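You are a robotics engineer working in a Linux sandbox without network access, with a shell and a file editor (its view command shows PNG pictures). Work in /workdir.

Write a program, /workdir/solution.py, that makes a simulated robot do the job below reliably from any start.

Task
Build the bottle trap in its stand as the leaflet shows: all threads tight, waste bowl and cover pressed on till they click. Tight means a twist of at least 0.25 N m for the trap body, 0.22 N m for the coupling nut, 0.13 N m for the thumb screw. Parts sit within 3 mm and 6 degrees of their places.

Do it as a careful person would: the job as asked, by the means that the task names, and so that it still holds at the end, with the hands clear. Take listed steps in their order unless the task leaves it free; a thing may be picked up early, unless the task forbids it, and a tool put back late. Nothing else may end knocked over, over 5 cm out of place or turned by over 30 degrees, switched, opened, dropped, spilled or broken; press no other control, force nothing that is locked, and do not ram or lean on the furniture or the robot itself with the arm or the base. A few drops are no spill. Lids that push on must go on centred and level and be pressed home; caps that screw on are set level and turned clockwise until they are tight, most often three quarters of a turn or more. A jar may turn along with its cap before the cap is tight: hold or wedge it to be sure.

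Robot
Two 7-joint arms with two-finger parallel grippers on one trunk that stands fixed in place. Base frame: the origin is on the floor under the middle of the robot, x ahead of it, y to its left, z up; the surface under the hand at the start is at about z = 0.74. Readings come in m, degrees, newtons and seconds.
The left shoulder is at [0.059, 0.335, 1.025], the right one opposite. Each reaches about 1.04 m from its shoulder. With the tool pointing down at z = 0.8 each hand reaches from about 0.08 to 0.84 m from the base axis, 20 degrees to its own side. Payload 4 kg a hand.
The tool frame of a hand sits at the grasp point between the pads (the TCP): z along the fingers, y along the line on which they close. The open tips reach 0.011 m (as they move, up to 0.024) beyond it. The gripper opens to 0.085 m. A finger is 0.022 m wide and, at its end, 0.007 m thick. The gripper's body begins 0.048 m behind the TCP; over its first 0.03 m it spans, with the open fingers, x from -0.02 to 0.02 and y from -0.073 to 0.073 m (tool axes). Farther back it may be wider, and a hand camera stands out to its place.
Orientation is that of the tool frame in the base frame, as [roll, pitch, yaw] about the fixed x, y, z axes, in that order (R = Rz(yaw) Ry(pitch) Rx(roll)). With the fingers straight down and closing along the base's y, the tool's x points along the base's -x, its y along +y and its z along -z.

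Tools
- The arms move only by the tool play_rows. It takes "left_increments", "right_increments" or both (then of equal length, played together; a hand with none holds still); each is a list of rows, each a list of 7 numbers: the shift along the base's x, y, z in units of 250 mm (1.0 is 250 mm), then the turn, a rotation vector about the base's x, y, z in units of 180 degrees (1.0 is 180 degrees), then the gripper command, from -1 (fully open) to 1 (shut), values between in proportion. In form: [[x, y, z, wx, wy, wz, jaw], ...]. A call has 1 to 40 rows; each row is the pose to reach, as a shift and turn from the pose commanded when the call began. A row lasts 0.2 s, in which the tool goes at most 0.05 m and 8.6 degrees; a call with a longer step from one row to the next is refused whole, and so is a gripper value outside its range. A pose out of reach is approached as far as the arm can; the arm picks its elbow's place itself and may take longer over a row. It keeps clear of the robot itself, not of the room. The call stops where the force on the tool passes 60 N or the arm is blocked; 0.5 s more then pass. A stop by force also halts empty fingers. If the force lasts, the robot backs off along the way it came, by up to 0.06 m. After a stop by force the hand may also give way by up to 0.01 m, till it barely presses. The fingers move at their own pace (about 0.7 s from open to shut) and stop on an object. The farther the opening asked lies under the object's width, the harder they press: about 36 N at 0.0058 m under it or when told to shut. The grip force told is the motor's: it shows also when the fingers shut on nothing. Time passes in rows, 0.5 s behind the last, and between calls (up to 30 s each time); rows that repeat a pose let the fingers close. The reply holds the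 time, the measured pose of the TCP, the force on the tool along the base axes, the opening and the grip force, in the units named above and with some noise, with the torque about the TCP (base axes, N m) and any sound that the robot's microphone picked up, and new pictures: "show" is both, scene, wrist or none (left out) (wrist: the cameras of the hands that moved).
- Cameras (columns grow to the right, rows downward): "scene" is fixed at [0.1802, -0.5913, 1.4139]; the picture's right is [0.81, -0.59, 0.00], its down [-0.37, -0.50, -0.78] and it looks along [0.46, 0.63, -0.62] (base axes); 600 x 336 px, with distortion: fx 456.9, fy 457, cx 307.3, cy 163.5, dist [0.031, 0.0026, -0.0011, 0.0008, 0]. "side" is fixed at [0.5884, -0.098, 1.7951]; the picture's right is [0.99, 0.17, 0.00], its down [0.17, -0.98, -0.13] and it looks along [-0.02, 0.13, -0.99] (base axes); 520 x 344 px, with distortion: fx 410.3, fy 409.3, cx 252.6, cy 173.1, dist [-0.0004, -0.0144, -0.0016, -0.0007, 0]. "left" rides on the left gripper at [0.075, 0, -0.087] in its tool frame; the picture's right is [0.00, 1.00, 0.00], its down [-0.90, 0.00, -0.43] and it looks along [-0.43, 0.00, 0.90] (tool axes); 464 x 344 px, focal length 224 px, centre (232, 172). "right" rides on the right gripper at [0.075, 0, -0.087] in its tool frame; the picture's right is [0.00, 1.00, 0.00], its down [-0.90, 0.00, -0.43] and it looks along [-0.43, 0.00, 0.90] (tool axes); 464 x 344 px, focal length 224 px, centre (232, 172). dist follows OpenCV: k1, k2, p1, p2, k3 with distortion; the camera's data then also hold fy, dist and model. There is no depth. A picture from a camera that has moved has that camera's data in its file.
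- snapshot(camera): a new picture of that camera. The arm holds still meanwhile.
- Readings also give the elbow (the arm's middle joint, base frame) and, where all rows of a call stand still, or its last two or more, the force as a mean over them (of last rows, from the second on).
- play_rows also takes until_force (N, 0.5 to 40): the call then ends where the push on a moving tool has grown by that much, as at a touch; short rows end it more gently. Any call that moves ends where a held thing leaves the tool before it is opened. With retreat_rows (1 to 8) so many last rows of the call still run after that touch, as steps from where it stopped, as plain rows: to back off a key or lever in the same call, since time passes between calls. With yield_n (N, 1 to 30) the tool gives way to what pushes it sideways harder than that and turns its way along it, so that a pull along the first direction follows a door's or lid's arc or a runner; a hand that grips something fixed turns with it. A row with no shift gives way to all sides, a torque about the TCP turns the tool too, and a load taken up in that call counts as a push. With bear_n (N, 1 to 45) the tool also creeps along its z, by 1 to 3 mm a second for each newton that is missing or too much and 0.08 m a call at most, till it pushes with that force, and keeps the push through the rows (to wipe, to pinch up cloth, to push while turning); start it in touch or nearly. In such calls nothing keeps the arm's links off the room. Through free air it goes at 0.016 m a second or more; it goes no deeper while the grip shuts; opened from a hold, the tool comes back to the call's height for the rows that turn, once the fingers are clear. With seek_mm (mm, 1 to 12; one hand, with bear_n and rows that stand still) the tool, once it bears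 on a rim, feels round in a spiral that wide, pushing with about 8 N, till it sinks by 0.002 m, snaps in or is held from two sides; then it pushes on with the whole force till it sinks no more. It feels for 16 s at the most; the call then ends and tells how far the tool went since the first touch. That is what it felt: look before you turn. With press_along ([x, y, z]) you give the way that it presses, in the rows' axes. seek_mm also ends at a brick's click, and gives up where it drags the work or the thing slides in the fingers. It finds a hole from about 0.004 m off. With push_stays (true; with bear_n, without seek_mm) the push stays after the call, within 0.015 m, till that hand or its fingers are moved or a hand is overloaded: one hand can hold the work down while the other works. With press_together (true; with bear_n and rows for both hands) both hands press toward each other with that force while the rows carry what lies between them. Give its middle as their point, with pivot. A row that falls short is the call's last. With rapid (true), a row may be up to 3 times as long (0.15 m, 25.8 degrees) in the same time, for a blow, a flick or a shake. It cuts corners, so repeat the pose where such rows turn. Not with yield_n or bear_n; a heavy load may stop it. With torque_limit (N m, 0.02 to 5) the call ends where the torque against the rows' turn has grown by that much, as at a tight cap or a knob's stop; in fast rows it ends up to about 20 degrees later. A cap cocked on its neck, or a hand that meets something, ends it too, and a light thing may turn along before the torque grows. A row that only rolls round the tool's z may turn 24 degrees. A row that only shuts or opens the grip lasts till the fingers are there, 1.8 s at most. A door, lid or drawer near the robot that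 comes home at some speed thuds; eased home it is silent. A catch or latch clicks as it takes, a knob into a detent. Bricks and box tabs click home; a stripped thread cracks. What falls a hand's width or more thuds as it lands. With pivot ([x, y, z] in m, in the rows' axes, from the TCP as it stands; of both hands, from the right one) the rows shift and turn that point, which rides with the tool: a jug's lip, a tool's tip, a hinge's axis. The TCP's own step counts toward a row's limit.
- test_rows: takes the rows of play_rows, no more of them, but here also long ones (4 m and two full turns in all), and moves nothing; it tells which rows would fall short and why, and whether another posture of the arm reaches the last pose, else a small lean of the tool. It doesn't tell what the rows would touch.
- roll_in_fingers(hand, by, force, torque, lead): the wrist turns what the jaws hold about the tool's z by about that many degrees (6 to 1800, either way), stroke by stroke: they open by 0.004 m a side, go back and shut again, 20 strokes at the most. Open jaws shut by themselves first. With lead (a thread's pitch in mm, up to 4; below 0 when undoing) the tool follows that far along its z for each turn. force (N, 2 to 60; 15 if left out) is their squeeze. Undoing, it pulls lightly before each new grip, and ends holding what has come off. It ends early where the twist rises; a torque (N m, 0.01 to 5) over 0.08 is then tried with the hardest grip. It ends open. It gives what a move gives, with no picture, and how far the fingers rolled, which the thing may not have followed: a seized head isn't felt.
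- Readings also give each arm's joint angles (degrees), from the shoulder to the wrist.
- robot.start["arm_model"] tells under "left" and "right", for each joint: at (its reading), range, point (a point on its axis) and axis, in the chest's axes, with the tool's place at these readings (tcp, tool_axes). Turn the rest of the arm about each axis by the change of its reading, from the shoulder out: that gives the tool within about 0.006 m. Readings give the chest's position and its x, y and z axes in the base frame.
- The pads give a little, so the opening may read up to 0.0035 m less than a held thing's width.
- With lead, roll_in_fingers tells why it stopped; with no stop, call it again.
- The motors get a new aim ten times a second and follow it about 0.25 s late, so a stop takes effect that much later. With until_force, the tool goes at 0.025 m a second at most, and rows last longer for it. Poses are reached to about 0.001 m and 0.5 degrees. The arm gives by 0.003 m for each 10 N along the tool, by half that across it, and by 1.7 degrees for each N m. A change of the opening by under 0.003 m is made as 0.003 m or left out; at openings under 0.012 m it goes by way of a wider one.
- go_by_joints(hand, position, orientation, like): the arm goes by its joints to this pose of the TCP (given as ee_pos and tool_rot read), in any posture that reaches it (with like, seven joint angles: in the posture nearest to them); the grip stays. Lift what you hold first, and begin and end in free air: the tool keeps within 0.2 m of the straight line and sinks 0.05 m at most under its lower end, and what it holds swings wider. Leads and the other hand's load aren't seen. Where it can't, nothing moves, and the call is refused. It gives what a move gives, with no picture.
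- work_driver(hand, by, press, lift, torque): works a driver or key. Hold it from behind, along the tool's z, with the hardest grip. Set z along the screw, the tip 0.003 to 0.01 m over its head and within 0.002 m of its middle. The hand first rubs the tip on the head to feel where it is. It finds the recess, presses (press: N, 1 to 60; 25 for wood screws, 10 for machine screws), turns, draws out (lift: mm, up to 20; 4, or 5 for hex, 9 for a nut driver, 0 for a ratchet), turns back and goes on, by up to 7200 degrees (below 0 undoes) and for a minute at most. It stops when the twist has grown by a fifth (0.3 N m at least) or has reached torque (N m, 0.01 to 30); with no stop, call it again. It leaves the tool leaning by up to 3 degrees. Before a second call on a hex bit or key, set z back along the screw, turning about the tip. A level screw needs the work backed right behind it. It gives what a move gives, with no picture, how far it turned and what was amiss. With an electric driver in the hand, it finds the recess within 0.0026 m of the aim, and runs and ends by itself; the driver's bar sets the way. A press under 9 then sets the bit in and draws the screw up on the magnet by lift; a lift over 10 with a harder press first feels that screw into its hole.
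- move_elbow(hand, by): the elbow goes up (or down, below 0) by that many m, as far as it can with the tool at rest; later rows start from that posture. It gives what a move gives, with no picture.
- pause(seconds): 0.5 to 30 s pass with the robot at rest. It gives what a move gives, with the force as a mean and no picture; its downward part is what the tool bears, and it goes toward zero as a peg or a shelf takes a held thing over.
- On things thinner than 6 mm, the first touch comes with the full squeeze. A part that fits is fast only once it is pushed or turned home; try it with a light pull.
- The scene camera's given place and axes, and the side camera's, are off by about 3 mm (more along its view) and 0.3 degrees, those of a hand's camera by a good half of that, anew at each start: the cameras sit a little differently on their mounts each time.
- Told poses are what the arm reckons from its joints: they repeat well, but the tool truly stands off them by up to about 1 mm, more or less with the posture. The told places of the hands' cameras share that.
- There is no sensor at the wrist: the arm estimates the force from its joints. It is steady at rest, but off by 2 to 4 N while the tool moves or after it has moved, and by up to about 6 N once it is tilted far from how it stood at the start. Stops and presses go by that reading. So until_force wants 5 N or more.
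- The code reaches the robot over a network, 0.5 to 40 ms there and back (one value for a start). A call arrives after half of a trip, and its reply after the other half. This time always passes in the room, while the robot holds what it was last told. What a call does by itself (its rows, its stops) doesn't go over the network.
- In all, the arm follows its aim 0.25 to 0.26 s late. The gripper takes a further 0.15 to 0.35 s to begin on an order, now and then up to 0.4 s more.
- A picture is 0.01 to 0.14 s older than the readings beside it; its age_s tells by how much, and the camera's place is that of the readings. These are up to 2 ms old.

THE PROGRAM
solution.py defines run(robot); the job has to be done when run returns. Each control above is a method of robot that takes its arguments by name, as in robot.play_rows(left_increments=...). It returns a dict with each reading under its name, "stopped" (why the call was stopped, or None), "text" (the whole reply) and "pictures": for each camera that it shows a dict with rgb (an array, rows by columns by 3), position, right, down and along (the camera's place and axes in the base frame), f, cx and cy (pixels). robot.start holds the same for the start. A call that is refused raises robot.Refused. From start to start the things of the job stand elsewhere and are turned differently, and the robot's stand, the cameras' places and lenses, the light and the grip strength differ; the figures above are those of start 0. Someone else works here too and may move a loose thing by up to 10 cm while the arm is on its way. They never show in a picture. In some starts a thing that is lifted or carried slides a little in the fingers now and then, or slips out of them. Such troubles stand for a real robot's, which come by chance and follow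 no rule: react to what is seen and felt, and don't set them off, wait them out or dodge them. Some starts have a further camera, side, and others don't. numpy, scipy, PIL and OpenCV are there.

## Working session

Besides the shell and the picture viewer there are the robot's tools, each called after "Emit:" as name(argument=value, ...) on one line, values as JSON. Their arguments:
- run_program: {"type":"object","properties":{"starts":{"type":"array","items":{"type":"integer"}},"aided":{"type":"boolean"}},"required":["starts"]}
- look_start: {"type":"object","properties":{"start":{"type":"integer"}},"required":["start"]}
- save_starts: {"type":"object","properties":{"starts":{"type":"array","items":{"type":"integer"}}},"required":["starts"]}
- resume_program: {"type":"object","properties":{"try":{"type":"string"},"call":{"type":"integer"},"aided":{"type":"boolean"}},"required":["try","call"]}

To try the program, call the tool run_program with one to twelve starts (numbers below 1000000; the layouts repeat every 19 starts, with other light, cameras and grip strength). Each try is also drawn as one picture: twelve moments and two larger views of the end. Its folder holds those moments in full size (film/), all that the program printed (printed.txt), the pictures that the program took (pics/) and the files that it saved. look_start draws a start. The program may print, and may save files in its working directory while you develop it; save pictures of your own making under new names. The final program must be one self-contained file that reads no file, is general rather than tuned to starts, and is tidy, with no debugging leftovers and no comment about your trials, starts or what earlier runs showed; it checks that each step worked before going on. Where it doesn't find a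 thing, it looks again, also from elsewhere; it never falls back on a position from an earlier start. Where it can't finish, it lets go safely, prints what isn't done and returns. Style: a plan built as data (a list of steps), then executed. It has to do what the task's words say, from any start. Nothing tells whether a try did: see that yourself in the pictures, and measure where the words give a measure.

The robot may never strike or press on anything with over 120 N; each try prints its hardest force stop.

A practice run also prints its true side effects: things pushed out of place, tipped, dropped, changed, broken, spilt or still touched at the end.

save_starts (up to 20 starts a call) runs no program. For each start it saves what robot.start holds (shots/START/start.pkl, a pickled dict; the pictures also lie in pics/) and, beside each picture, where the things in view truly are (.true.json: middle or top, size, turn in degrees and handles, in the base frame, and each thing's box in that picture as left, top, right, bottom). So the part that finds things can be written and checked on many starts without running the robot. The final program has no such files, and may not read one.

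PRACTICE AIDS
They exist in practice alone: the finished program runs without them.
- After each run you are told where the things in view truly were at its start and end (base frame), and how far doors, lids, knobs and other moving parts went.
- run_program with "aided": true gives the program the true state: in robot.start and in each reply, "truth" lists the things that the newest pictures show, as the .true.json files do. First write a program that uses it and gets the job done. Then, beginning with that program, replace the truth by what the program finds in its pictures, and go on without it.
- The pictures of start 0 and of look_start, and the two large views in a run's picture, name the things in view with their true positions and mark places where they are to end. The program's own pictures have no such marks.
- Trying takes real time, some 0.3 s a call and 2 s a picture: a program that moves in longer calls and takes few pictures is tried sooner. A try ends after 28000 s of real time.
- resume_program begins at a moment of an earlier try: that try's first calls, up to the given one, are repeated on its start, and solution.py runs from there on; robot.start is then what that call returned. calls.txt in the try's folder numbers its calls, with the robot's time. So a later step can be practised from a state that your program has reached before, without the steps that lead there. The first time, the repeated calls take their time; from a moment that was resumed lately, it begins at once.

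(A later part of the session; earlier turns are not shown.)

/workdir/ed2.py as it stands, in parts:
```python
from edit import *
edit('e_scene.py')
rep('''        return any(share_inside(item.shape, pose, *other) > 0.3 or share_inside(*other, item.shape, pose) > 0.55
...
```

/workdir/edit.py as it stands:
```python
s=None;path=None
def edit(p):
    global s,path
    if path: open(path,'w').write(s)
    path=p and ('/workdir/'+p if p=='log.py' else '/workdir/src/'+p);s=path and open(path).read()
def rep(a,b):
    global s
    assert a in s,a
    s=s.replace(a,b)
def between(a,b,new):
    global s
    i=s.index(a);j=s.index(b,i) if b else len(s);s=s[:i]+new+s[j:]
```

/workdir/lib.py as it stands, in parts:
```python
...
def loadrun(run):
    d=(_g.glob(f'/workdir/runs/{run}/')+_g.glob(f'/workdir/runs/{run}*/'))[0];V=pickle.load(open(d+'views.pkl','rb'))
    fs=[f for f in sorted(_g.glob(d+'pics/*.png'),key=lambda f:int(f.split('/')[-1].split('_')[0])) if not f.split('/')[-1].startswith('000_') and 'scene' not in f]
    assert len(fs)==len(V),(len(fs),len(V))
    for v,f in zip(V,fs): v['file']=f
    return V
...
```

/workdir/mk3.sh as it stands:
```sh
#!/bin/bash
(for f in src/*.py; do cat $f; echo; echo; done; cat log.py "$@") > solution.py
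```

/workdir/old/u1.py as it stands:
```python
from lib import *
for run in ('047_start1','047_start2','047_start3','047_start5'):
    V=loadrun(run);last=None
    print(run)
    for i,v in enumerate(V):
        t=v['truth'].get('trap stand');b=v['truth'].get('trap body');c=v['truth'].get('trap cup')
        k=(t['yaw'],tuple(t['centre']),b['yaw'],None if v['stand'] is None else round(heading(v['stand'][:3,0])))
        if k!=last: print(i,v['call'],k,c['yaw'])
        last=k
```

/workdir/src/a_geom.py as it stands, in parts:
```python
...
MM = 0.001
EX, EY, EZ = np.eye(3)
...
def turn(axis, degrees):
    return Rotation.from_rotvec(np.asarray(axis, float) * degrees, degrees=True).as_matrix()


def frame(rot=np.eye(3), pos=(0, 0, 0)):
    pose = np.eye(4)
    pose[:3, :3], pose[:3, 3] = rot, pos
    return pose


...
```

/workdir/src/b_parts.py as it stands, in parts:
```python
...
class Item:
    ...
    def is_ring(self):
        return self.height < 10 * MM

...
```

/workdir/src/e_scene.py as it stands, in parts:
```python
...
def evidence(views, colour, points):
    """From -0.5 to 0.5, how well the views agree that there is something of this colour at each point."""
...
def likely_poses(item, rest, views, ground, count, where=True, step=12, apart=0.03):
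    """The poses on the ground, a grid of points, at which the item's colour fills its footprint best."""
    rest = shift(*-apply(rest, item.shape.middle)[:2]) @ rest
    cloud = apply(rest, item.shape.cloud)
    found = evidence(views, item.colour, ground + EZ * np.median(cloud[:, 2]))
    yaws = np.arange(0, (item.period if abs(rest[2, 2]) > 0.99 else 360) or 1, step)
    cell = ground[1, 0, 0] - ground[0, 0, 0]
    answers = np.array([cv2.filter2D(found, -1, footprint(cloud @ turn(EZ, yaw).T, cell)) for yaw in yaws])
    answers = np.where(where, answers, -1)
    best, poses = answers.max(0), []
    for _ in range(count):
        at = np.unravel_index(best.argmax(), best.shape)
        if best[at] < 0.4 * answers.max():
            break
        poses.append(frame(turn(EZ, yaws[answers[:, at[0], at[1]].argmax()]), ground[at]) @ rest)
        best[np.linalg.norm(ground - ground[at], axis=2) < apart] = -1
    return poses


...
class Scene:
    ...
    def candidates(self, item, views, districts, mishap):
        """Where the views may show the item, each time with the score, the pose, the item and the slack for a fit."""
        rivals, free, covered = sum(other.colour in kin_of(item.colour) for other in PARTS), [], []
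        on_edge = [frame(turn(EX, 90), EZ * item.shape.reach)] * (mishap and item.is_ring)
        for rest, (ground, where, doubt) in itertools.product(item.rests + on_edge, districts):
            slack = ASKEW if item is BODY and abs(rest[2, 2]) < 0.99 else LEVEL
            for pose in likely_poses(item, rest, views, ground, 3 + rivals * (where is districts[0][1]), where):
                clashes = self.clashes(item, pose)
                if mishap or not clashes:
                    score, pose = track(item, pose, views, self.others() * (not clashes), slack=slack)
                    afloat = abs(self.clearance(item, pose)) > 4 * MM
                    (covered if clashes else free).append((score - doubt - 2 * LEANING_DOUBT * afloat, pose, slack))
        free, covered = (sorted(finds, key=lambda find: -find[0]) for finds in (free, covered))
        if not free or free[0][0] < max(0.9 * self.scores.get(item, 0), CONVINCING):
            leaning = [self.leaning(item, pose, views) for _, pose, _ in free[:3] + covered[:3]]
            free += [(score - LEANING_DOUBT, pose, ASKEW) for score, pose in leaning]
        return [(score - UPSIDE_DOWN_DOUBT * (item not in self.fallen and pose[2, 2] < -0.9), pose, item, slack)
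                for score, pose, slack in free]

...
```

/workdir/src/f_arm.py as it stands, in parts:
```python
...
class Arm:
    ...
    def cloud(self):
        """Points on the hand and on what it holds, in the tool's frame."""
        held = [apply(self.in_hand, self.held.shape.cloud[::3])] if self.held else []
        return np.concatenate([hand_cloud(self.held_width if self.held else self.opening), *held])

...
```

```bash
cd /workdir && cat src/h_build.py src/i_plan.py
```

```text
# ---------------------------------------------------------------- building

STIFFNESS = 1.5 / MM     # newtons of push for each metre that the aim lies below the hand
WEDGING = 26 * MM        # an aim this much lower bears down with some 23 N and firms the grip on the thumb screw
STROKE = 270.0
OUTLET_HEADING = -73.0   # in the stand; three turns and a bit later the outlet points as in the leaflet


class Misplaced(Trouble):
    """A close look has shown that a part is not in its place."""


class Builder(Handler):
    """The skills that the plan calls for."""

    # -- the tower in the stand

    def seat(self, item, spin=0.0, above=0.0):
        return self.scene.stand @ frame(turn(EZ, spin), EZ * (item.seat + above) * MM)

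    def spin(self, pose):
        return heading(pose[:3, 0]) - heading(self.scene.stand[:3, 0])

    def rim(self, step):
        return self.scene.stand[2, 3] + step.rim * MM

    def nearest_hand(self):
        return min(self.hands, key=lambda hand: np.linalg.norm(hand.shoulder - self.scene.stand[:3, 3]))

    def find_tower(self, guide, views=(), load=()):
        """The stand's pose; with pictures, the tower is first moved to where they show the guide."""
        scene = self.scene
        if not views:
            return scene.stand
        others = [*scene.others(), *load]
        stand_shows = guide is STAND or max(view.shown(STAND, scene.stand, others) for view in views) > 0.3
        if stand_shows:
            score, stand = track(STAND, scene.stand, views, others, 8 * MM, (5, 5, 0.3, 0.05, 0.05, 3))
            if score < CONVINCING:
                raise TowerMoved("the stand is not where it was")
            if guide is STAND or np.greater(gap(stand, scene.stand), (2 * MM, 2)).any():
                scene.move_tower(stand)
        if guide is not STAND:
            pose, others = scene.poses[guide], [*scene.others(guide), *load]
            topmost = [(item.shape, scene.poses[item]) for item in {guide, *scene.built[-3:]}]
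            found = clearest(topmost, views, 4 * MM, load) @ pose
            found = fit(guide.shape, found, views, (1, 1, 0.3, 0.05, 0.05, 0.05), others, 2)
            if not stand_shows and agreement(guide, found, views, others)[0] < 0.35 * scene.scores[guide]:
                raise TowerMoved(f"the {guide.name} is not where it was")
            scene.move_tower(shift(*(found - pose)[:2, 3]) @ scene.stand)
        return scene.stand

    def refind_tower(self):
        scene, spot = self.scene, self.scene.stand[:3, 3]
        load = [(item.shape, inverse(scene.stand) @ scene.poses[item]) for item in scene.built]
        score, stand = find_slab(STAND, self.look_round(self.nearest_hand(), spot), ground_grid(spot, (0.2, 0.2), 4 * MM), load)
        if score < CONVINCING:
            raise TowerMoved("the stand is not to be seen")
        scene.move_tower(stand)

    def look_at_tower(self, hand, height):
        """Takes slanting pictures of the tower from three sides, between the open fingers."""
        self.park(self.other(hand))
        hand.opening, views = FULL_OPENING, []
        over = frame(DOWN, (*self.scene.stand[:2, 3], height + 35 * MM))
        for roll in np.array([120, 0, -120]) * np.copysign(1, hand.posture(hand.aim)[2]):
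            self.travel(hand, hand.rolled(over, roll) @ shift(x=50 * MM))
            views.append(hand.look())
        return views

    def inspect(self, hand, item):
        """Whether a picture shows the part in the tower as the scene has it."""
        scene, view = self.scene, hand.look()
        pose, others = scene.poses[item], scene.others(item)
        found = fit(item.shape, pose, [view], (2, 2, 3, 3, 3, 3), others)
        score = agreement(item, found, [view], others)[0]
        return score > 0.55 * scene.scores[item] and gap(found, pose)[0] < 2.5 * MM and angle_between(found[:3, 2], EZ) < 3

    def examine(self, hand, step):
        """Finds out whether the step's part is in its place, hangs on the tower or is not there at all."""
        item, scene = step.part, self.scene
        scene.poses[item] = self.seat(item, above=step.rim - item.seat)
        try:
            self.withdraw(hand)
            views = self.look_at_tower(hand, self.rim(step) + item.height)
        finally:
            del scene.poses[item]
        self.find_tower(step.guide, views)
        seat, others, options = self.seat(item, self.spin(self.last_seen[item]), item.proud), scene.others(), []
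        radius, travel = item.shape.cloud[:, 1].max(), self.rim(step) - seat[2, 3]
        tilts = (5, 11, 19, 30, 42) + (57, 73, 90, 123) * (item is SCREW)
        for tilt, side in [(0, 0), *itertools.product(tilts, range(0, 360, 30))]:
            hinge = turn(EZ, side)
            pose = seat @ turned_about(np.eye(4), radius * hinge[:, 0], turn(hinge[:, 1], tilt))
            asides = np.arange(4 * MM, -9 * MM - 0.6 * item.height * np.hypot(*pose[:2, 2]), -4 * MM) if tilt > 15 else (0,)
            moves = np.array([seat[:3, :3] @ hinge @ (aside, 0, up) for aside in asides
                              for up in np.arange(0, max(travel - radius * np.radians(tilt), 0) + 3 * MM, 2 * MM)])
            scores = agreement(item, pose, views, others, moves)
            options.append((scores.max() + 0.05 * (tilt == 0), shift(*moves[scores.argmax()]) @ pose))
        poses = [fit(item.shape, pose, views, (1.5, 1.5, 2, 3, 3, 3), others)
                 for _, pose in sorted(options, key=lambda option: -option[0])[:3]]
        score, pose = max(((agreement(item, pose, views, others)[0] * (1.12 if pose is seat else 1), pose)
                           for pose in (seat, *poses)), key=lambda find: find[0])
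        if score < CONVINCING or not (item.is_ring or scene.tops_tower(item, pose, views)):
            return
        if pose[2, 3] + radius * np.radians(angle_between(pose[:3, 2], EZ)) < seat[2, 3] + (4 if item.soft else 2.5) * MM:
            scene.built.append(item)
            pose = seat
        scene.poses[item] = pose

    # -- putting parts in

    def place(self, step):
        """Puts a part in its place in the tower."""
        item, scene = step.part, self.scene
        if item in scene.built:
            return
        if len(scene.poses) < len(PARTS):
            self.search([part for part in PARTS if part not in scene.poses])
        if item.is_ring and scene.on_tower(scene.poses[item]):
            hand = self.level_ring(step)
        else:
            hand, goal = self.fetch(step)
            (self.drop_over if item.soft else self.insert)(hand, goal, step)
        if item.is_ring or item is SCREW or not self.inspect(hand, item):
            self.examine(hand, step)
        else:
            scene.built.append(item)
        if item not in scene.built:
            raise Misplaced(f"the {item.name} does not sit right")

    def way_in(self, step, pose):
        """The way by which the step's part gets from this pose to its place, or None."""
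        item = step.part
        spins = {CUP: SPINS[::4], BODY: [OUTLET_HEADING]}.get(item, SPINS)
        goals = [self.seat(item, spin, item.proud + step.early) for spin in spins]
        return self.choose(item, pose, goals, self.rim(step) + 8 * MM - goals[0][2, 3])

    def make_way(self, step):
        """Stands the step's part up or moves it to where it can be taken, or else its nearest neighbour farther off."""
        scene, part = self.scene, step.part
        pose, spot = scene.poses[part], apply(scene.poses[part], part.shape.middle)

        def to_tower(place):
            return getattr(self.way_in(step, place), "cost", np.inf)

        def to_its_foot(place):
            foot = (*apply(place, part.shape.middle)[:2], scene.board[2, 3])
            goals = [frame(turn(EZ, spin), foot) for spin in SPINS[::2]]
            return getattr(self.choose(part, place, goals, anyhow=True), "cost", np.inf)

        def to_be_lifted(place):
            return getattr(self.choose(part, place, [place]), "cost", np.inf)

        def out_of_the_way(place):
            return 0 if np.linalg.norm(place[:3, 3] - spot) > 0.19 else np.inf

        def distance(item):
            return np.linalg.norm(apply(scene.poses[item], item.shape.samples) - spot, axis=1).min()

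        if pose[2, 2] < -0.9:
            moved = self.turn_over(part) or self.relocate(part, to_be_lifted)
        elif part is SCREW or part.is_ring or is_upright(pose):
            moved = self.relocate(part, to_tower)
        else:
            moved = self.relocate(part, to_tower, upright=True) or self.relocate(part, to_its_foot)
        if moved:
            return
        if not scene.on_tower(pose):
            self.search([part])
            if np.linalg.norm(apply(scene.poses[part], part.shape.middle) - spot) > 3 * MM:
                return
        neighbours = sorted((item for item in scene.poses if item not in (part, *scene.built) and distance(item) < 0.15), key=distance)
        if not (part in scene.fallen and self.shove(part) or any(self.relocate(item, out_of_the_way) for item in neighbours)
                or self.shove(part)):
            raise Trouble(f"no hand can get at the {part.name}")

    def fetch(self, step):
        """Picks the step's part up; returns the hand and the part's place in the stand's frame."""
        item, scene = step.part, self.scene
        for _ in range(6):
            way = self.way_in(step, scene.poses[item])
            if way:
                self.pick(item, way)
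                return way.hand, inverse(scene.stand) @ way.goal
            self.make_way(step)
        raise Trouble(f"no hand can get at the {item.name}")

    def insert(self, hand, goal, step):
        """Takes the held part to its place and lets go; where it sticks, it is lined up anew, then nudged about."""
        item, rim, find_base = step.part, self.rim(step), partial(self.find_tower, step.guide)
        for nudges in (NUDGES[:1], NUDGES[:1], KEY_NUDGES * (item is CUP) + NUDGES[1:5], NUDGES[5:]):
            place, mouth = self.line_up(hand, goal, rim, find_base), rim
            if step.ledge:
                mouth = self.scene.stand[2, 3] + step.ledge * MM
                self.gauge(hand, place, mouth)
            if self.lower(hand, place, mouth, nudges, 0 if step.early else 4 * MM):
                return self.let_go(hand, frame(turn(EZ, heading(hand.load[:3, 0])), place[:3, 3] - step.early * MM * EZ))
            hand.rise(rim + 8 * MM - hand.load[2, 3], 0.01)
        raise Trouble(f"the {item.name} does not go in")

    def drop_over(self, hand, goal, step):
        """Lets a rubber ring go with the finger tips just above the rim."""
        item, rim = step.part, self.rim(step)
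        place = self.line_up(hand, goal, rim, partial(self.find_tower, step.guide))
        self.check_held(hand, hand.look())
        tool = place @ inverse(hand.in_hand)
        tool = shift(z=rim + 0.5 * MM - apply(tool, hand_cloud(hand.held_width))[:, 2].min()) @ tool
        hand.settle(shift(z=(item.grip + 1.5) * MM) @ tool)
        hand.settle(tool)
        self.let_go(hand)

    def level_ring(self, step):
        """Pins the sides of a hanging ring to the rim, turns it level, draws its high side over the edge and down."""
        item, seat, pose = step.part, self.seat(step.part), self.scene.poses[step.part]
        outside, pose = np.ptp(item.shape.cloud[:, 0]), frame(pose[:3, :3], (*seat[:2, 3], pose[2, 3]))
        hinge = unit(np.cross(pose[:3, 2], EZ))
        rot = turn(hinge, angle_between(pose[:3, 2], EZ)) @ pose[:3, :3]
        level = frame(rot, pose[:3, 3] + MM * EZ + 2.5 * MM * np.cross(hinge, EZ))
        options = [(hand, pinch(outside, -1.5 * MM, heading(hinge @ pose[:3, :3]) + side, pitch).tool, abs(pitch))
                   for hand in self.hands for side in (90, -90) for pitch in range(-45, 46, 5)]
        hand, grasp, _ = min(options, key=lambda option: 0.1 * option[2] + sum(
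            option[0].effort(place @ option[1]) for place in (pose, level)))
        self.park(self.other(hand))
        hand.opening = outside + JAW_ROOM
        self.travel(hand, shift(z=self.rim(step) + 0.03 - pose[2, 3]) @ pose @ grasp)
        hand.feel(pose @ grasp, step=4 * MM)
        hand.settle(pose @ grasp)
        hand.set_opening(outside - 3 * MM)
        hand.play([blend(pose, level, share) @ grasp for share in np.arange(1, 9) / 8])
        lowest = min(level[2, 3], max(seat[2, 3] + 2.5 * MM, level[2, 3] - 15 * MM))
        hand.feel(frame(rot, (*seat[:2, 3], lowest)) @ grasp, 12, 1.5 * MM)
        hand.set_opening(outside + JAW_ROOM)
        self.withdraw(hand)
        return hand

    # -- pressing and screwing

    def reach_for(self, hand, item, roll):
        """Brings the open fingers round a part in the tower; returns the pose in which they are to close."""
        scene, grasp = self.scene, clasp(item.width * MM, item.grip * MM).tool
        hand.opening = item.width * MM + JAW_ROOM
        self.travel(hand, shift(z=item.height - item.grip * MM + 25 * MM) @ hand.rolled(scene.poses[item] @ grasp, roll))
        self.find_tower(item, [hand.look()], [(HAND_BULK, self.other(hand).pose)])
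        tool = hand.rolled(scene.poses[item] @ grasp, roll)
        hand.settle(hand.leaned(shift(z=item.height - item.grip * MM + 5 * MM) @ tool))
        if hand.feel(tool) and hand.pose[2, 3] > tool[2, 3] + 2 * MM:
            raise Trouble(f"the fingers met something beside the {item.name}")
        return tool

    def press(self, step):
        """Pushes a part down, a little harder each time, until it clicks."""
        item, hand = step.part, self.nearest_hand()
        self.park(self.other(hand))
        tool = self.reach_for(hand, item, np.clip(hand.posture(hand.aim)[2], -90, 90))
        hand.settle(tool)
        hand.grip(item, item.width * MM)
        light = hand.force[2]
        while not hand.clicked and hand.force[2] - light < step.push and hand.aim[2, 3] > tool[2, 3] - 0.035:
            hand.play([shift(z=-2.5 * MM) @ hand.aim] * 3)
        self.withdraw(hand)
        if not hand.clicked:
            raise Trouble(f"the {item.name} did not click")
        hand.clicked, self.scene.poses[item] = False, self.seat(item)

    @contextmanager
    def steadying(self, hand):
        """Holds the waste bowl from the side, the camera above the fingers, while something else is done."""
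        scene = self.scene

        def hold(yaw):
            rot = tool_rotation(yaw, -90)
            return frame(rot, apply(scene.poses[BOWL], EZ * 20 * MM) - 8 * MM * rot[:, 2])

        yaw = min(hand.outward * np.arange(60, 165, 15), key=lambda yaw: hand.effort(hold(yaw)))
        self.park(self.other(hand))
        hand.opening = 0.075
        self.travel(hand, hold(yaw) @ shift(z=-0.08))
        self.find_tower(FIBRE_WASHER, [hand.look()])
        try:
            hand.settle(hold(yaw) @ shift(z=-0.04))
            hand.feel(hold(yaw), step=4 * MM)
            hand.grip(BOWL, 0.05)
            yield
        finally:
            self.withdraw(self.other(hand))
            hand.set_opening(0.075)
            hand.move(hand.aim @ shift(z=-0.08))

    def screw(self, step):
        """Turns a part clockwise, stroke by stroke, until it has twice borne well over the twist that it needs."""
        hand, proofs = self.nearest_hand(), 0
        self.park(self.other(hand))
        self.reach_for(hand, step.part, -STROKE / 2)
        for _ in range(16):
            proofs += self.stroke(hand, step) > 1.3 * step.torque
            if proofs == 2:
                break
        self.withdraw(hand)
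        if proofs < 2 or self.degrees_left(step) > 180:
            raise Trouble(f"the {step.part.name} is not tight")

    def wring(self, step):
        """Runs a thin screw in, then bears down and turns on until it has three times borne the twist that it needs."""
        item, hand, proofs = step.part, self.nearest_hand(), 0
        self.park(self.other(hand))
        with self.steadying(self.other(hand)):
            self.reach_for(hand, item, -STROKE / 2)
            for _ in range(int(np.ceil(self.degrees_left(step) / STROKE - 0.01))):
                self.bear_and_roll(hand, step, 1.5 * MM, 20)
            for _ in range(8):
                self.bear_and_roll(hand, step, WEDGING, 8)
                proofs += self.bears_twist(hand, step)
                if proofs == 3:
                    break
        self.withdraw(hand)
        if not proofs:
            raise Trouble(f"the {item.name} is not tight")

    def take_hold(self, hand, item, roll):
        """Rolls the open fingers back round a part in the tower and grips it; returns the pose in which they closed."""
        start = hand.rolled(self.scene.poses[item] @ clasp(item.width * MM, item.grip * MM).tool, roll)
        hand.roll(roll - hand.posture(hand.aim)[2], 20)
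        hand.settle(start)
        hand.grip(item, item.width * MM)
        return start

    def note_turn(self, step, degrees):
        """Takes it that the step's part has gone this far down its thread."""
        spin, left = self.spin(self.scene.poses[step.part]) - degrees, max(0.0, self.degrees_left(step) - degrees)
        self.scene.poses[step.part] = self.seat(step.part, spin, left / 360 * step.lead)

    def bear_and_roll(self, hand, step, depth, pace):
        """One whole stroke, aimed this much lower, at this many degrees a row; the fingers slip where the part stops."""
        start = self.take_hold(hand, step.part, -STROKE / 2)
        hand.play([shift(z=-depth) @ start] * 2)
        stopped = hand.roll(STROKE, pace)
        hand.play([shift(z=(start - hand.pose)[2, 3]) @ hand.pose] * 2)
        hand.set_opening(step.part.width * MM + JAW_ROOM)
        if stopped:
            raise Trouble(f"the {step.part.name} could not be turned ({stopped})")
        self.note_turn(step, STROKE)

    def bears_twist(self, hand, step):
        """Whether the twist that the part needs can be put on it."""
        self.take_hold(hand, step.part, 0)
        hand.read(hand.robot.roll_in_fingers(hand=hand.side, by=120, force=60, torque=step.torque, lead=step.lead))
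        hand.aim, tight = hand.pose, "torque asked" in (hand.reply["stopped"] or "")
        hand.set_opening(step.part.width * MM + JAW_ROOM)
        return tight

    def degrees_left(self, step):
        return 360 * (self.scene.poses[step.part] - self.seat(step.part))[2, 3] / MM / step.lead

    def stroke(self, hand, step):
        """Turns back, grips, turns on and lets go; returns the twist that the part bore at the end."""
        item, left = step.part, self.degrees_left(step)
        length, start = min(STROKE, left + 90), self.take_hold(hand, item, -STROKE / 2)
        fast, slack, held = np.clip(left - 60, 0, length), hand.torque[2], None

        def bear(share):
            hand.play([shift(z=-share * step.push / STIFFNESS) @ hand.pose] * 2)

        bear(0.3)
        stopped = hand.roll(fast, 20, torque_limit=0.6)
        if fast < length and not stopped:
            bear(1)
            stopped = hand.roll(length - fast, 2.5, torque_limit=1.5 * step.torque)
        if stopped or length > left:
            bear(1)
            for _ in range(10):
                hand.play([hand.aim @ frame(turn(EZ, 1.5))] * 3)
                if hand.torque[2] - slack > 2.1 * step.torque:
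                    break
            held = hand.torque[2]
        self.note_turn(step, (heading(start[:3, 0]) - heading(hand.pose[:3, 0]) + 20) % 360 - 20)
        hand.play([hand.pose])
        hand.set_opening(item.width * MM + JAW_ROOM)
        return 0.0 if held is None else held - hand.torque[2]

    # -- troubles

    def clear_hands(self):
        """Puts down what the hands hold and takes them out of the way."""
        for hand in sorted(self.hands, key=lambda hand: (hand.holds(), hand.pose[2, 2])):
            hand.rest()
            hand.aim = hand.pose
            if hand.holds():
                self.put_away(hand)
            lost = hand.held
            if lost:
                self.scene.fallen.add(lost)
                self.let_go(hand)
            self.withdraw(hand)
            self.park(hand)
            self.scene.poses.pop(lost, None)

    def recover(self, step, trouble):
        """Clears the hands and finds the tower, and a part that got lost over it, again."""
        self.clear_hands()
        if isinstance(trouble, TowerMoved):
            self.refind_tower()
        pose = self.scene.poses.get(step.part)
        if step.part not in self.scene.built and (pose is None or self.scene.on_tower(pose)) and not isinstance(trouble, Misplaced):
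            self.examine(self.nearest_hand(), step)
# ---------------------------------------------------------------- the plan

@dataclass(frozen=True)
class Step:
    """One step of the leaflet (lengths in mm)."""

    skill: object
    part: Item
    guide: Item = None       # the piece on which the part is lined up
    rim: float = 0.0         # height above the board of what the part has to pass
    ledge: float = 0.0       # and of the ledge round its hole, where that lies deeper
    early: float = 0.0       # how far above its seat the fingers let go of it
    lead: float = 0.0        # of the thread
    torque: float = 0.0      # N m from which the thread is tight
    push: float = 0.0        # N to bear down with


PLAN = [
    Step(Builder.place, CUP, guide=STAND, rim=34),
    Step(Builder.place, SIEVE, guide=CUP, rim=78),
    Step(Builder.place, SEAL, guide=CUP, rim=88),
    Step(Builder.place, BODY, guide=CUP, rim=88),
    Step(Builder.screw, BODY, lead=2, torque=0.25, push=24),
    Step(Builder.place, PIPE, guide=BODY, rim=141),
    Step(Builder.place, WASHER, guide=PIPE, rim=196),
    Step(Builder.place, SLIP_RING, guide=PIPE, rim=196),
    Step(Builder.place, NUT, guide=PIPE, rim=196),
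    Step(Builder.screw, NUT, lead=2, torque=0.22, push=22),
    Step(Builder.place, BOWL, guide=PIPE, rim=196),
    Step(Builder.press, BOWL, push=35),
    Step(Builder.place, GASKET, guide=BOWL, rim=226),
    Step(Builder.place, FIBRE_WASHER, guide=BOWL, rim=226),
    Step(Builder.place, STRAINER, guide=BOWL, rim=227, early=4.5),
    Step(Builder.place, SCREW, guide=STRAINER, rim=230, ledge=213.4),
    Step(Builder.wring, SCREW, lead=1, torque=0.13),
    Step(Builder.place, COVER, guide=SCREW, rim=245),
    Step(Builder.press, COVER, push=35),
]
ATTEMPTS = 14


def persist(robot, action, recover=lambda trouble: None):
    """Does something, recovering from troubles and trying again; returns the last trouble if it never works."""
    trouble, attempts = None, ATTEMPTS
    while attempts > 0:
        try:
            if trouble:
                recover(trouble)
            action()
            return None
        except (Trouble, robot.Refused) as error:
            trouble = error.with_traceback(None)
            attempts -= ATTEMPTS / 2 if isinstance(error, Lost) else 1
    return trouble


def run(robot):
    builder, todo = Builder(robot), list(PLAN)
    trouble = persist(robot, builder.survey)
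    while todo and not trouble:
        step = todo[0]
        trouble = persist(robot, partial(step.skill, builder, step), partial(builder.recover, step))
        todo = todo if trouble else todo[1:]
    if builder.scene:
        persist(robot, builder.clear_hands)
    if trouble:
        print(f"Stopped: {trouble}. Not done:", ", ".join(f"{step.skill.__name__} the {step.part.name}" for step in todo))
    else:
        print("The bottle trap is built.")
```

```bash
cd /workdir && sed -i 's/return self.height < 10 \* MM/return bool(self.height < 10 * MM)/' src/b_parts.py && cat lib.py | head -30 && ./mk3.sh && (python u2.py 064_start75 297 315 "cup seal" > /tmp/o1 2>&1 & python u2.py 064_start75 297 339 "cup seal" > /tmp/o2 2>&1 & python u2.py 064_start77 543 570 "dip pipe" > /tmp/o3 2>&1 & python u2.py 063_start63 790 829 gasket > /tmp/o4 2>&1 & wait); for i in 1 2 3 4; do tail -8 /tmp/o$i; echo; done
```

```text
import glob as _g
for _f in sorted(_g.glob('/workdir/src/*.py')): exec(compile(open(_f).read(),_f,'exec'))
import json,pickle,time
np.set_printoptions(suppress=True,precision=3,linewidth=220)
BYNAME={p.name:p for p in PARTS};BYNAME['trap stand']=STAND;BYNAME['trap parts board']=BOARD
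def truth_of(s):
    d={}
    for f in _g.glob(f'/workdir/shots/{s%19}/pics/*.true.json'):
        for t in json.load(open(f))['things']: d[t['name']]=t
    return d
def true_pose(t):
    it=BYNAME[t['name']];c=np.array(t['centre'])
    if it is BOARD: return frame(turn(EZ,t['yaw']+90),[c[0],c[1],t['foot_top_z'][0]+0.016])
    if it is STAND: return frame(turn(EZ,t['yaw']+90),[c[0],c[1],t['foot_top_z'][0]])
    if t['tilt']>20: return None
    R=turn(EZ,t['yaw']+(90 if it is CUP else 0))
    if it is BODY: c=c-R[:,0]*0.02
    return frame(R,[c[0],c[1],t['foot_top_z'][0]])
def load005(s):
    D=pickle.load(open(f'/workdir/runs/005_start{s}/views.pkl','rb'))
    return D['truth'],[(v['side'],v['tag'],View(v['pic'],frame(v['R'],v['p']),v['w'],np.eye(4))) for v in D['views']]
def drawon(view,items,scale=2,crop=None,mask=False):
    im=np.clip(view.raw[:,:,::-1],0,255).astype(np.uint8)
    if mask: im[~view.free]=im[~view.free]//2+np.array([60,0,0],np.uint8)
    im=cv2.resize(im,None,fx=scale,fy=scale,interpolation=cv2.INTER_CUBIC)
    for sh,P in items:
        uv=view.project(apply(P,view.outline(sh,P,pixels=5/scale)[0]))
        for q in (uv+0.5)*scale-0.5: cv2.circle(im,(int(round(q[0])),int(round(q[1]))),0 if scale<2.5 else 1,(255,0,255),-1)
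    if crop is not None: im=im[int(crop[1]*scale):int(crop[3]*scale),int(crop[0]*scale):int(crop[2]*scale)]
    return im[::-1,::-1].copy()
   0.24 [ 556. -171.  761.] yaw 1 tilt 12
   0.22 [447. -53. 774.] yaw 2 tilt 20
   0.22 [631. 171. 771.] yaw 1 tilt 41
   0.21 [ 573. -128.  796.] yaw -0 tilt 88
   0.17 [ 561. -129.  786.] yaw 1 tilt 90
5 views; base score 0.59 1 21s
False TRUE [0.584, -0.013, 0.805] 74 -120.0

   0.28 [446. -56. 774.] yaw 1 tilt 24
   0.18 [444. -52. 766.] yaw 0 tilt 25
   0.18 [ 551. -172.  763.] yaw -1 tilt 4
   0.18 [466. -56. 789.] yaw -80 tilt 113
   0.16 [452. -56. 777.] yaw 55 tilt 38
12 views; base score 0.59 1 20s
False TRUE [0.584, -0.013, 0.805] 74 -120.0

   0.74 [507. 279. 786.] yaw 57 tilt 91
   0.74 [508. 280. 785.] yaw 58 tilt 91
   0.51 [386. 356. 766.] yaw -121 tilt 77
   0.37 [457. 312. 798.] yaw 58 tilt 110
   0.31 [460. 311. 772.] yaw 59 tilt 87
7 views; base score 0.71 0 28s
[507. 279. 786.] yaw 57 tilt 91 TRUE [0.454, 0.312, 0.784] 90 -122.0

   0.62 [ 461. -232.  770.] yaw 3 tilt 25
   0.62 [ 461. -232.  770.] yaw 3 tilt 25
   0.39 [ 467. -227.  785.] yaw 110 tilt 49
   0.26 [ 472. -255.  784.] yaw 58 tilt 87
   0.22 [ 477. -250.  786.] yaw 58 tilt 90
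12 views; base score 0.82 0 18s
[ 461. -232.  769.] yaw 3 tilt 25 TRUE [0.462, -0.232, 0.771] 154 -115.0
```

```bash
cd /workdir && cat u1.py && python - <<'E'
from lib import *
V=loadrun('064_start75')
for v in V:
    if 280<=v['call']<=345: print(v['call'],end=' ')
print(); print(V[-1]['stand'][:3,3])
E
```

```text
from lib import *
import sys
run=sys.argv[1];calls=[int(a) for a in sys.argv[2].split(',')];names=sys.argv[3].split(',') if len(sys.argv)>3 else []
V=loadrun(run);ims=[]
for v in V:
    if any(abs(v['call']-c)<=0 for c in calls) or (len(calls)==2 and calls[1]<0 and calls[0]<=v['call']<=-calls[1]):
        w=mkview(v);it=[(BYNAME[n].shape,v['poses'][n]) for n in v['poses'] if any(a in n for a in names)]
        if v['held'] and names: it.append((BYNAME[v['held']].shape,v['tool']@v['in_hand']))
        im=drawon(w,it,scale=float(sys.argv[4]) if len(sys.argv)>4 else 1.4);cv2.putText(im,str(v['call']),(5,20),0,0.7,(0,0,255),2);ims.append(im)
print(len(ims),[v['call'] for v in V if abs(v['call']-calls[0])<60]);grid(ims,min(len(ims),int(sys.argv[5]) if len(sys.argv)>5 else 2))
287 291 296 299 302 306 310 315 318 321 325 329 332 335 339 345 
[ 0.586 -0.049  0.756]
```

```bash
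cd /workdir && python u1.py 064_start75 296,-321 none 1.0 3
```

```text
8 [246, 250, 255, 259, 262, 276, 287, 291, 296, 299, 302, 306, 310, 315, 318, 321, 325, 329, 332, 335, 339, 345, 348, 351, 355]
```

View /workdir/v/a.png

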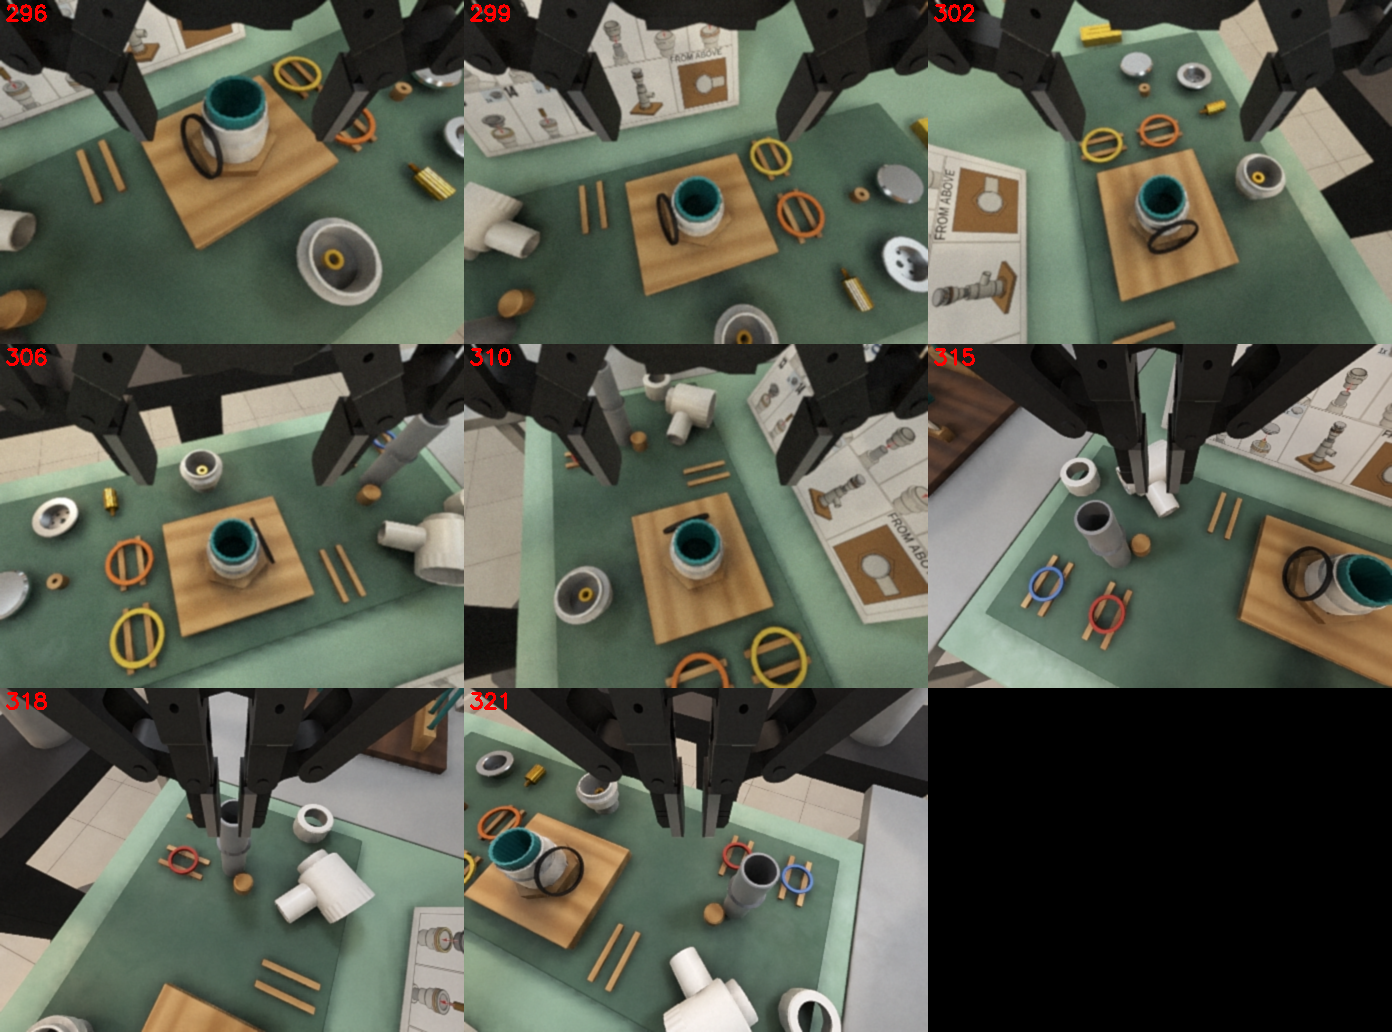

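```bash
cd /workdir && cp -r src src_bak9 && cat > /tmp/e1.py <<'E'
from edit import *
edit('e_scene.py')
rep('''    found = evidence(views, item.colour, ground + EZ * np.median(cloud[:, 2]))
''','''    heights = np.arange(cloud[:, 2].min() + item.height / 2, cloud[:, 2].max(), 4 * MM) if item.is_ring else [np.median(cloud[:, 2])]
    found = np.max([evidence(views, item.colour, ground + EZ * height) for height in heights], 0)
''')
rep('''on_edge = [frame(turn(EX, 90), EZ * item.shape.reach)] * (mishap and item.is_ring)''','''on_edge = [frame(turn(EX, 80), EZ * item.shape.reach)] * (mishap and item.is_ring)''')
edit(None)
E
PYTHONPATH=. python /tmp/e1.py; grep -n "seal" runs/064_start70/log.txt | tail -12 | cut -c1-200; (python u2.py 064_start75 297 315 "cup seal" > /tmp/o1 2>&1 & python u2.py 064_start75 297 339 "cup seal" > /tmp/o2 2>&1 &  python u2.py 063_start63 790 829 gasket > /tmp/o4 2>&1 & wait); for i in 1 2 4; do tail -8 /tmp/o$i; echo; done; cat mc.py
```

```text
101: 307  470.4  recover #### Misplaced('the cup seal does not sit right')
102: 310  478.2  place ==== cup seal
108: 340  523.3  recover #### Misplaced('the cup seal does not sit right')
109: 343  530.9  place ==== cup seal
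115: 373  575.4  recover #### Misplaced('the cup seal does not sit right')
117: 377  584.0  place ==== cup seal
123: 407  629.8  recover #### Misplaced('the cup seal does not sit right')
124: 410  637.5  place ==== cup seal
130: 439  681.5  recover #### Misplaced('the cup seal does not sit right')
131: 442  689.2  place ==== cup seal
136: 471  732.4  recover #### Misplaced('the cup seal does not sit right')
138: 475  741.0  place ==== cup seal
   0.48 [583. -10. 805.] yaw 12 tilt 106
   0.24 [ 556. -171.  761.] yaw 1 tilt 12
   0.23 [ 567. -143.  786.] yaw -37 tilt 80
   0.22 [447. -53. 774.] yaw 2 tilt 20
   0.22 [631. 171. 771.] yaw 1 tilt 41
5 views; base score 0.59 0 19s
[583. -10. 805.] yaw 12 tilt 106 TRUE [0.584, -0.013, 0.805] 74 -120.0

   0.48 [584. -15. 803.] yaw -168 tilt 74
   0.47 [585. -16. 806.] yaw -171 tilt 80
   0.30 [ 569. -135.  796.] yaw -0 tilt 100
   0.28 [446. -56. 774.] yaw 1 tilt 24
   0.21 [ 560. -127.  786.] yaw 1 tilt 80
12 views; base score 0.59 0 21s
[584. -15. 804.] yaw -168 tilt 74 TRUE [0.584, -0.013, 0.805] 74 -120.0

   0.62 [ 461. -232.  770.] yaw 3 tilt 25
   0.62 [ 461. -232.  770.] yaw 3 tilt 25
   0.52 [ 466. -227.  780.] yaw -63 tilt 132
   0.47 [ 460. -232.  772.] yaw -114 tilt 31
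   0.35 [ 470. -221.  786.] yaw -42 tilt 120
12 views; base score 0.82 0 19s
[ 461. -232.  769.] yaw 3 tilt 25 TRUE [0.462, -0.232, 0.771] 154 -115.0

from lib import *
import sys
def load_state(run,name):
    S=pickle.load(open(f'/workdir/runs/{run}/states.pkl','rb'))
    for k,D in S.items():
        st=PLAN[D['step']]
        if st.part.name==name and st.skill is Builder.place and name in D['poses']: break
    else: return None,None
    b=Builder(FakeRobot(D['start']));nm=lambda d:{BYNAME[i]:v for i,v in d.items()}
    sc=b.scene=Scene(D['board'],D['stand']);sc.poses,sc.scores,sc.built,sc.backdrop,b.last_seen=nm(D['poses']),nm(D['scores']),[BYNAME[n] for n in D['built']],np.float64(D['backdrop']),nm(D['last'])
    return b,st
def hmap(sc,*wo):
    h=np.float32(sc.floor(sc.grid));g=h.copy()*0
    for shape,pose in [(FIXTURES,sc.board),(STAND.shape,sc.stand)]+sc.others(*wo):
        p=apply(pose,shape.cloud);np.maximum.at(g,sc.cells(p),p[:,2])
    return np.maximum(h,cv2.morphologyEx(g,cv2.MORPH_CLOSE,np.ones((3,3),np.uint8)))
def fallen(b,item,rng):
    sc=b.scene;H=hmap(sc,item);a=sc.poses[item][:2,3];t=sc.stand[:2,3]
    for _ in range(200):
        xy=a+(t-a)*rng.random()+rng.normal(0,0.05,2)
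        rests=item.rests;rest=rests[rng.integers(len(rests))] if item.is_ring or rng.random()<0.35 or len(rests)<3 else rests[1+rng.integers(len(rests)-2)]
        R0=turn(EZ,rng.uniform(0,360))@rest[:3,:3];cl=item.shape.cloud[::2]-item.shape.cloud.mean(0)
        def z(v):
            R=Rotation.from_rotvec([v[0],v[1],0],degrees=True).as_matrix()@R0;p=cl@R.T+(*xy,0)
            return (H[sc.cells(p)]-p[:,2]).max()
        v=np.zeros(2)
        for stp in (8,4,2,1):
            for _ in range(6):
                c=min([v]+[v+stp*turn(EZ,k)[:2,0] for k in range(0,360,30)],key=z)
                if c is v: break
                v=c
        R=Rotation.from_rotvec([v[0],v[1],0],degrees=True).as_matrix()@R0
        P=frame(R,np.r_[xy,z(v)]-R@item.shape.cloud.mean(0));p=apply(P,item.shape.cloud)
        if (p[:,2]-sc.floor(p)).min()<(8 if np.hypot(*v)<3 else 1.5)*MM and np.hypot(*v)<45 and sc.backdrop[sc.cells(p)].max()==0 and not sc.on_tower(P): return P,np.hypot(*v)
def simulate(b,st):
    ev=[]
    def pick(item,way): ev.append(('pick',item.name,way.hand.side,int(angle_between(way.grasp.tool[:3,2],-EZ)),round(way.grasp.width*1000)));way.hand.held=item;way.hand.in_hand=inverse(way.grasp.tool);way.hand.held_width=way.grasp.width;b.last_seen[item]=b.scene.poses.pop(item)
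    def put_down(hand,goal): b.scene.poses[hand.held]=goal;hand.held=None
    def pass_on(g,t,w,gr): t.held,g.held=g.held,None;t.in_hand=inverse(gr);t.held_width=w;ev.append('pass')
    def travel(hand,goal,down=True):
        cur={}
        def feel(g,force=7,step=0):
            if force==12:
                it=st.part;d=(g-cur['p'])[:3,3];P=shift(*unit(d)*SHOVE)@b.scene.poses[it];P=shift(z=-b.scene.clearance(it,P))@P
                if abs(abs(P[2,2])-0.5)<0.45 and (it is SCREW or abs(P[2,2])>0.75):
                    P=turned_about(P,apply(P,it.shape.middle),turn(unit(np.cross(P[:3,2],EZ)),angle_between(P[:3,2],EZ)-(90 if it is SCREW else 0 if P[2,2]>0 else 180)));P=shift(z=-b.scene.clearance(it,P))@P
                b.scene.poses[it]=P;ev.append('shove')
            cur['p']=g
        hand.feel=feel;hand.move=hand.rise=lambda *a:None
    b.travel=travel;b.park=lambda h:None;b.scene.fallen.add(st.part)
    b.pick,b.put_down,b.search,b.pass_on=pick,put_down,lambda i:None,pass_on
    try: b.fetch(st);return True,ev
    except Trouble as e: return False,ev
RUNS=['058_start0','058_start2','058_start8','058_start10','058_start11','055_start3','055_start4','055_start5','055_start6','055_start9']
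if __name__=='__main__':
    names=[p.name for p in PARTS if any(a in p.name for a in sys.argv[1].split(','))] if sys.argv[1]!='all' else [p.name for p in PARTS]
    for name in names:
        out=[];t0=time.time()
        for seed in range(int(sys.argv[2])):
            rng=np.random.default_rng(seed);b,st=load_state(RUNS[seed%len(RUNS)],name)
            if not b: continue
            P,tilt=fallen(b,st.part,rng);b.scene.poses[st.part]=P;t1=time.time()
            ok,ev=simulate(b,st);out.append((ok,len(ev)))
            if not ok or len(sys.argv)>3: print('  ',name,seed,ok,'lean %.0f'%tilt,'axis %.0f'%angle_between(P[:3,2],EZ),(P[:3,3]*1000).round(),'tower %.0f'%(np.linalg.norm((P-b.scene.stand)[:2,3])*1000),'%.0fs'%(time.time()-t1),[e if isinstance(e,str) else e[1] for e in ev],flush=True)
        o=np.array(out);print(name,'ok %d/%d'%(o[:,0].sum(),len(o)),'picks',np.bincount(o[o[:,0]>0,1]),'%.0fs'%(time.time()-t0),flush=True)
```

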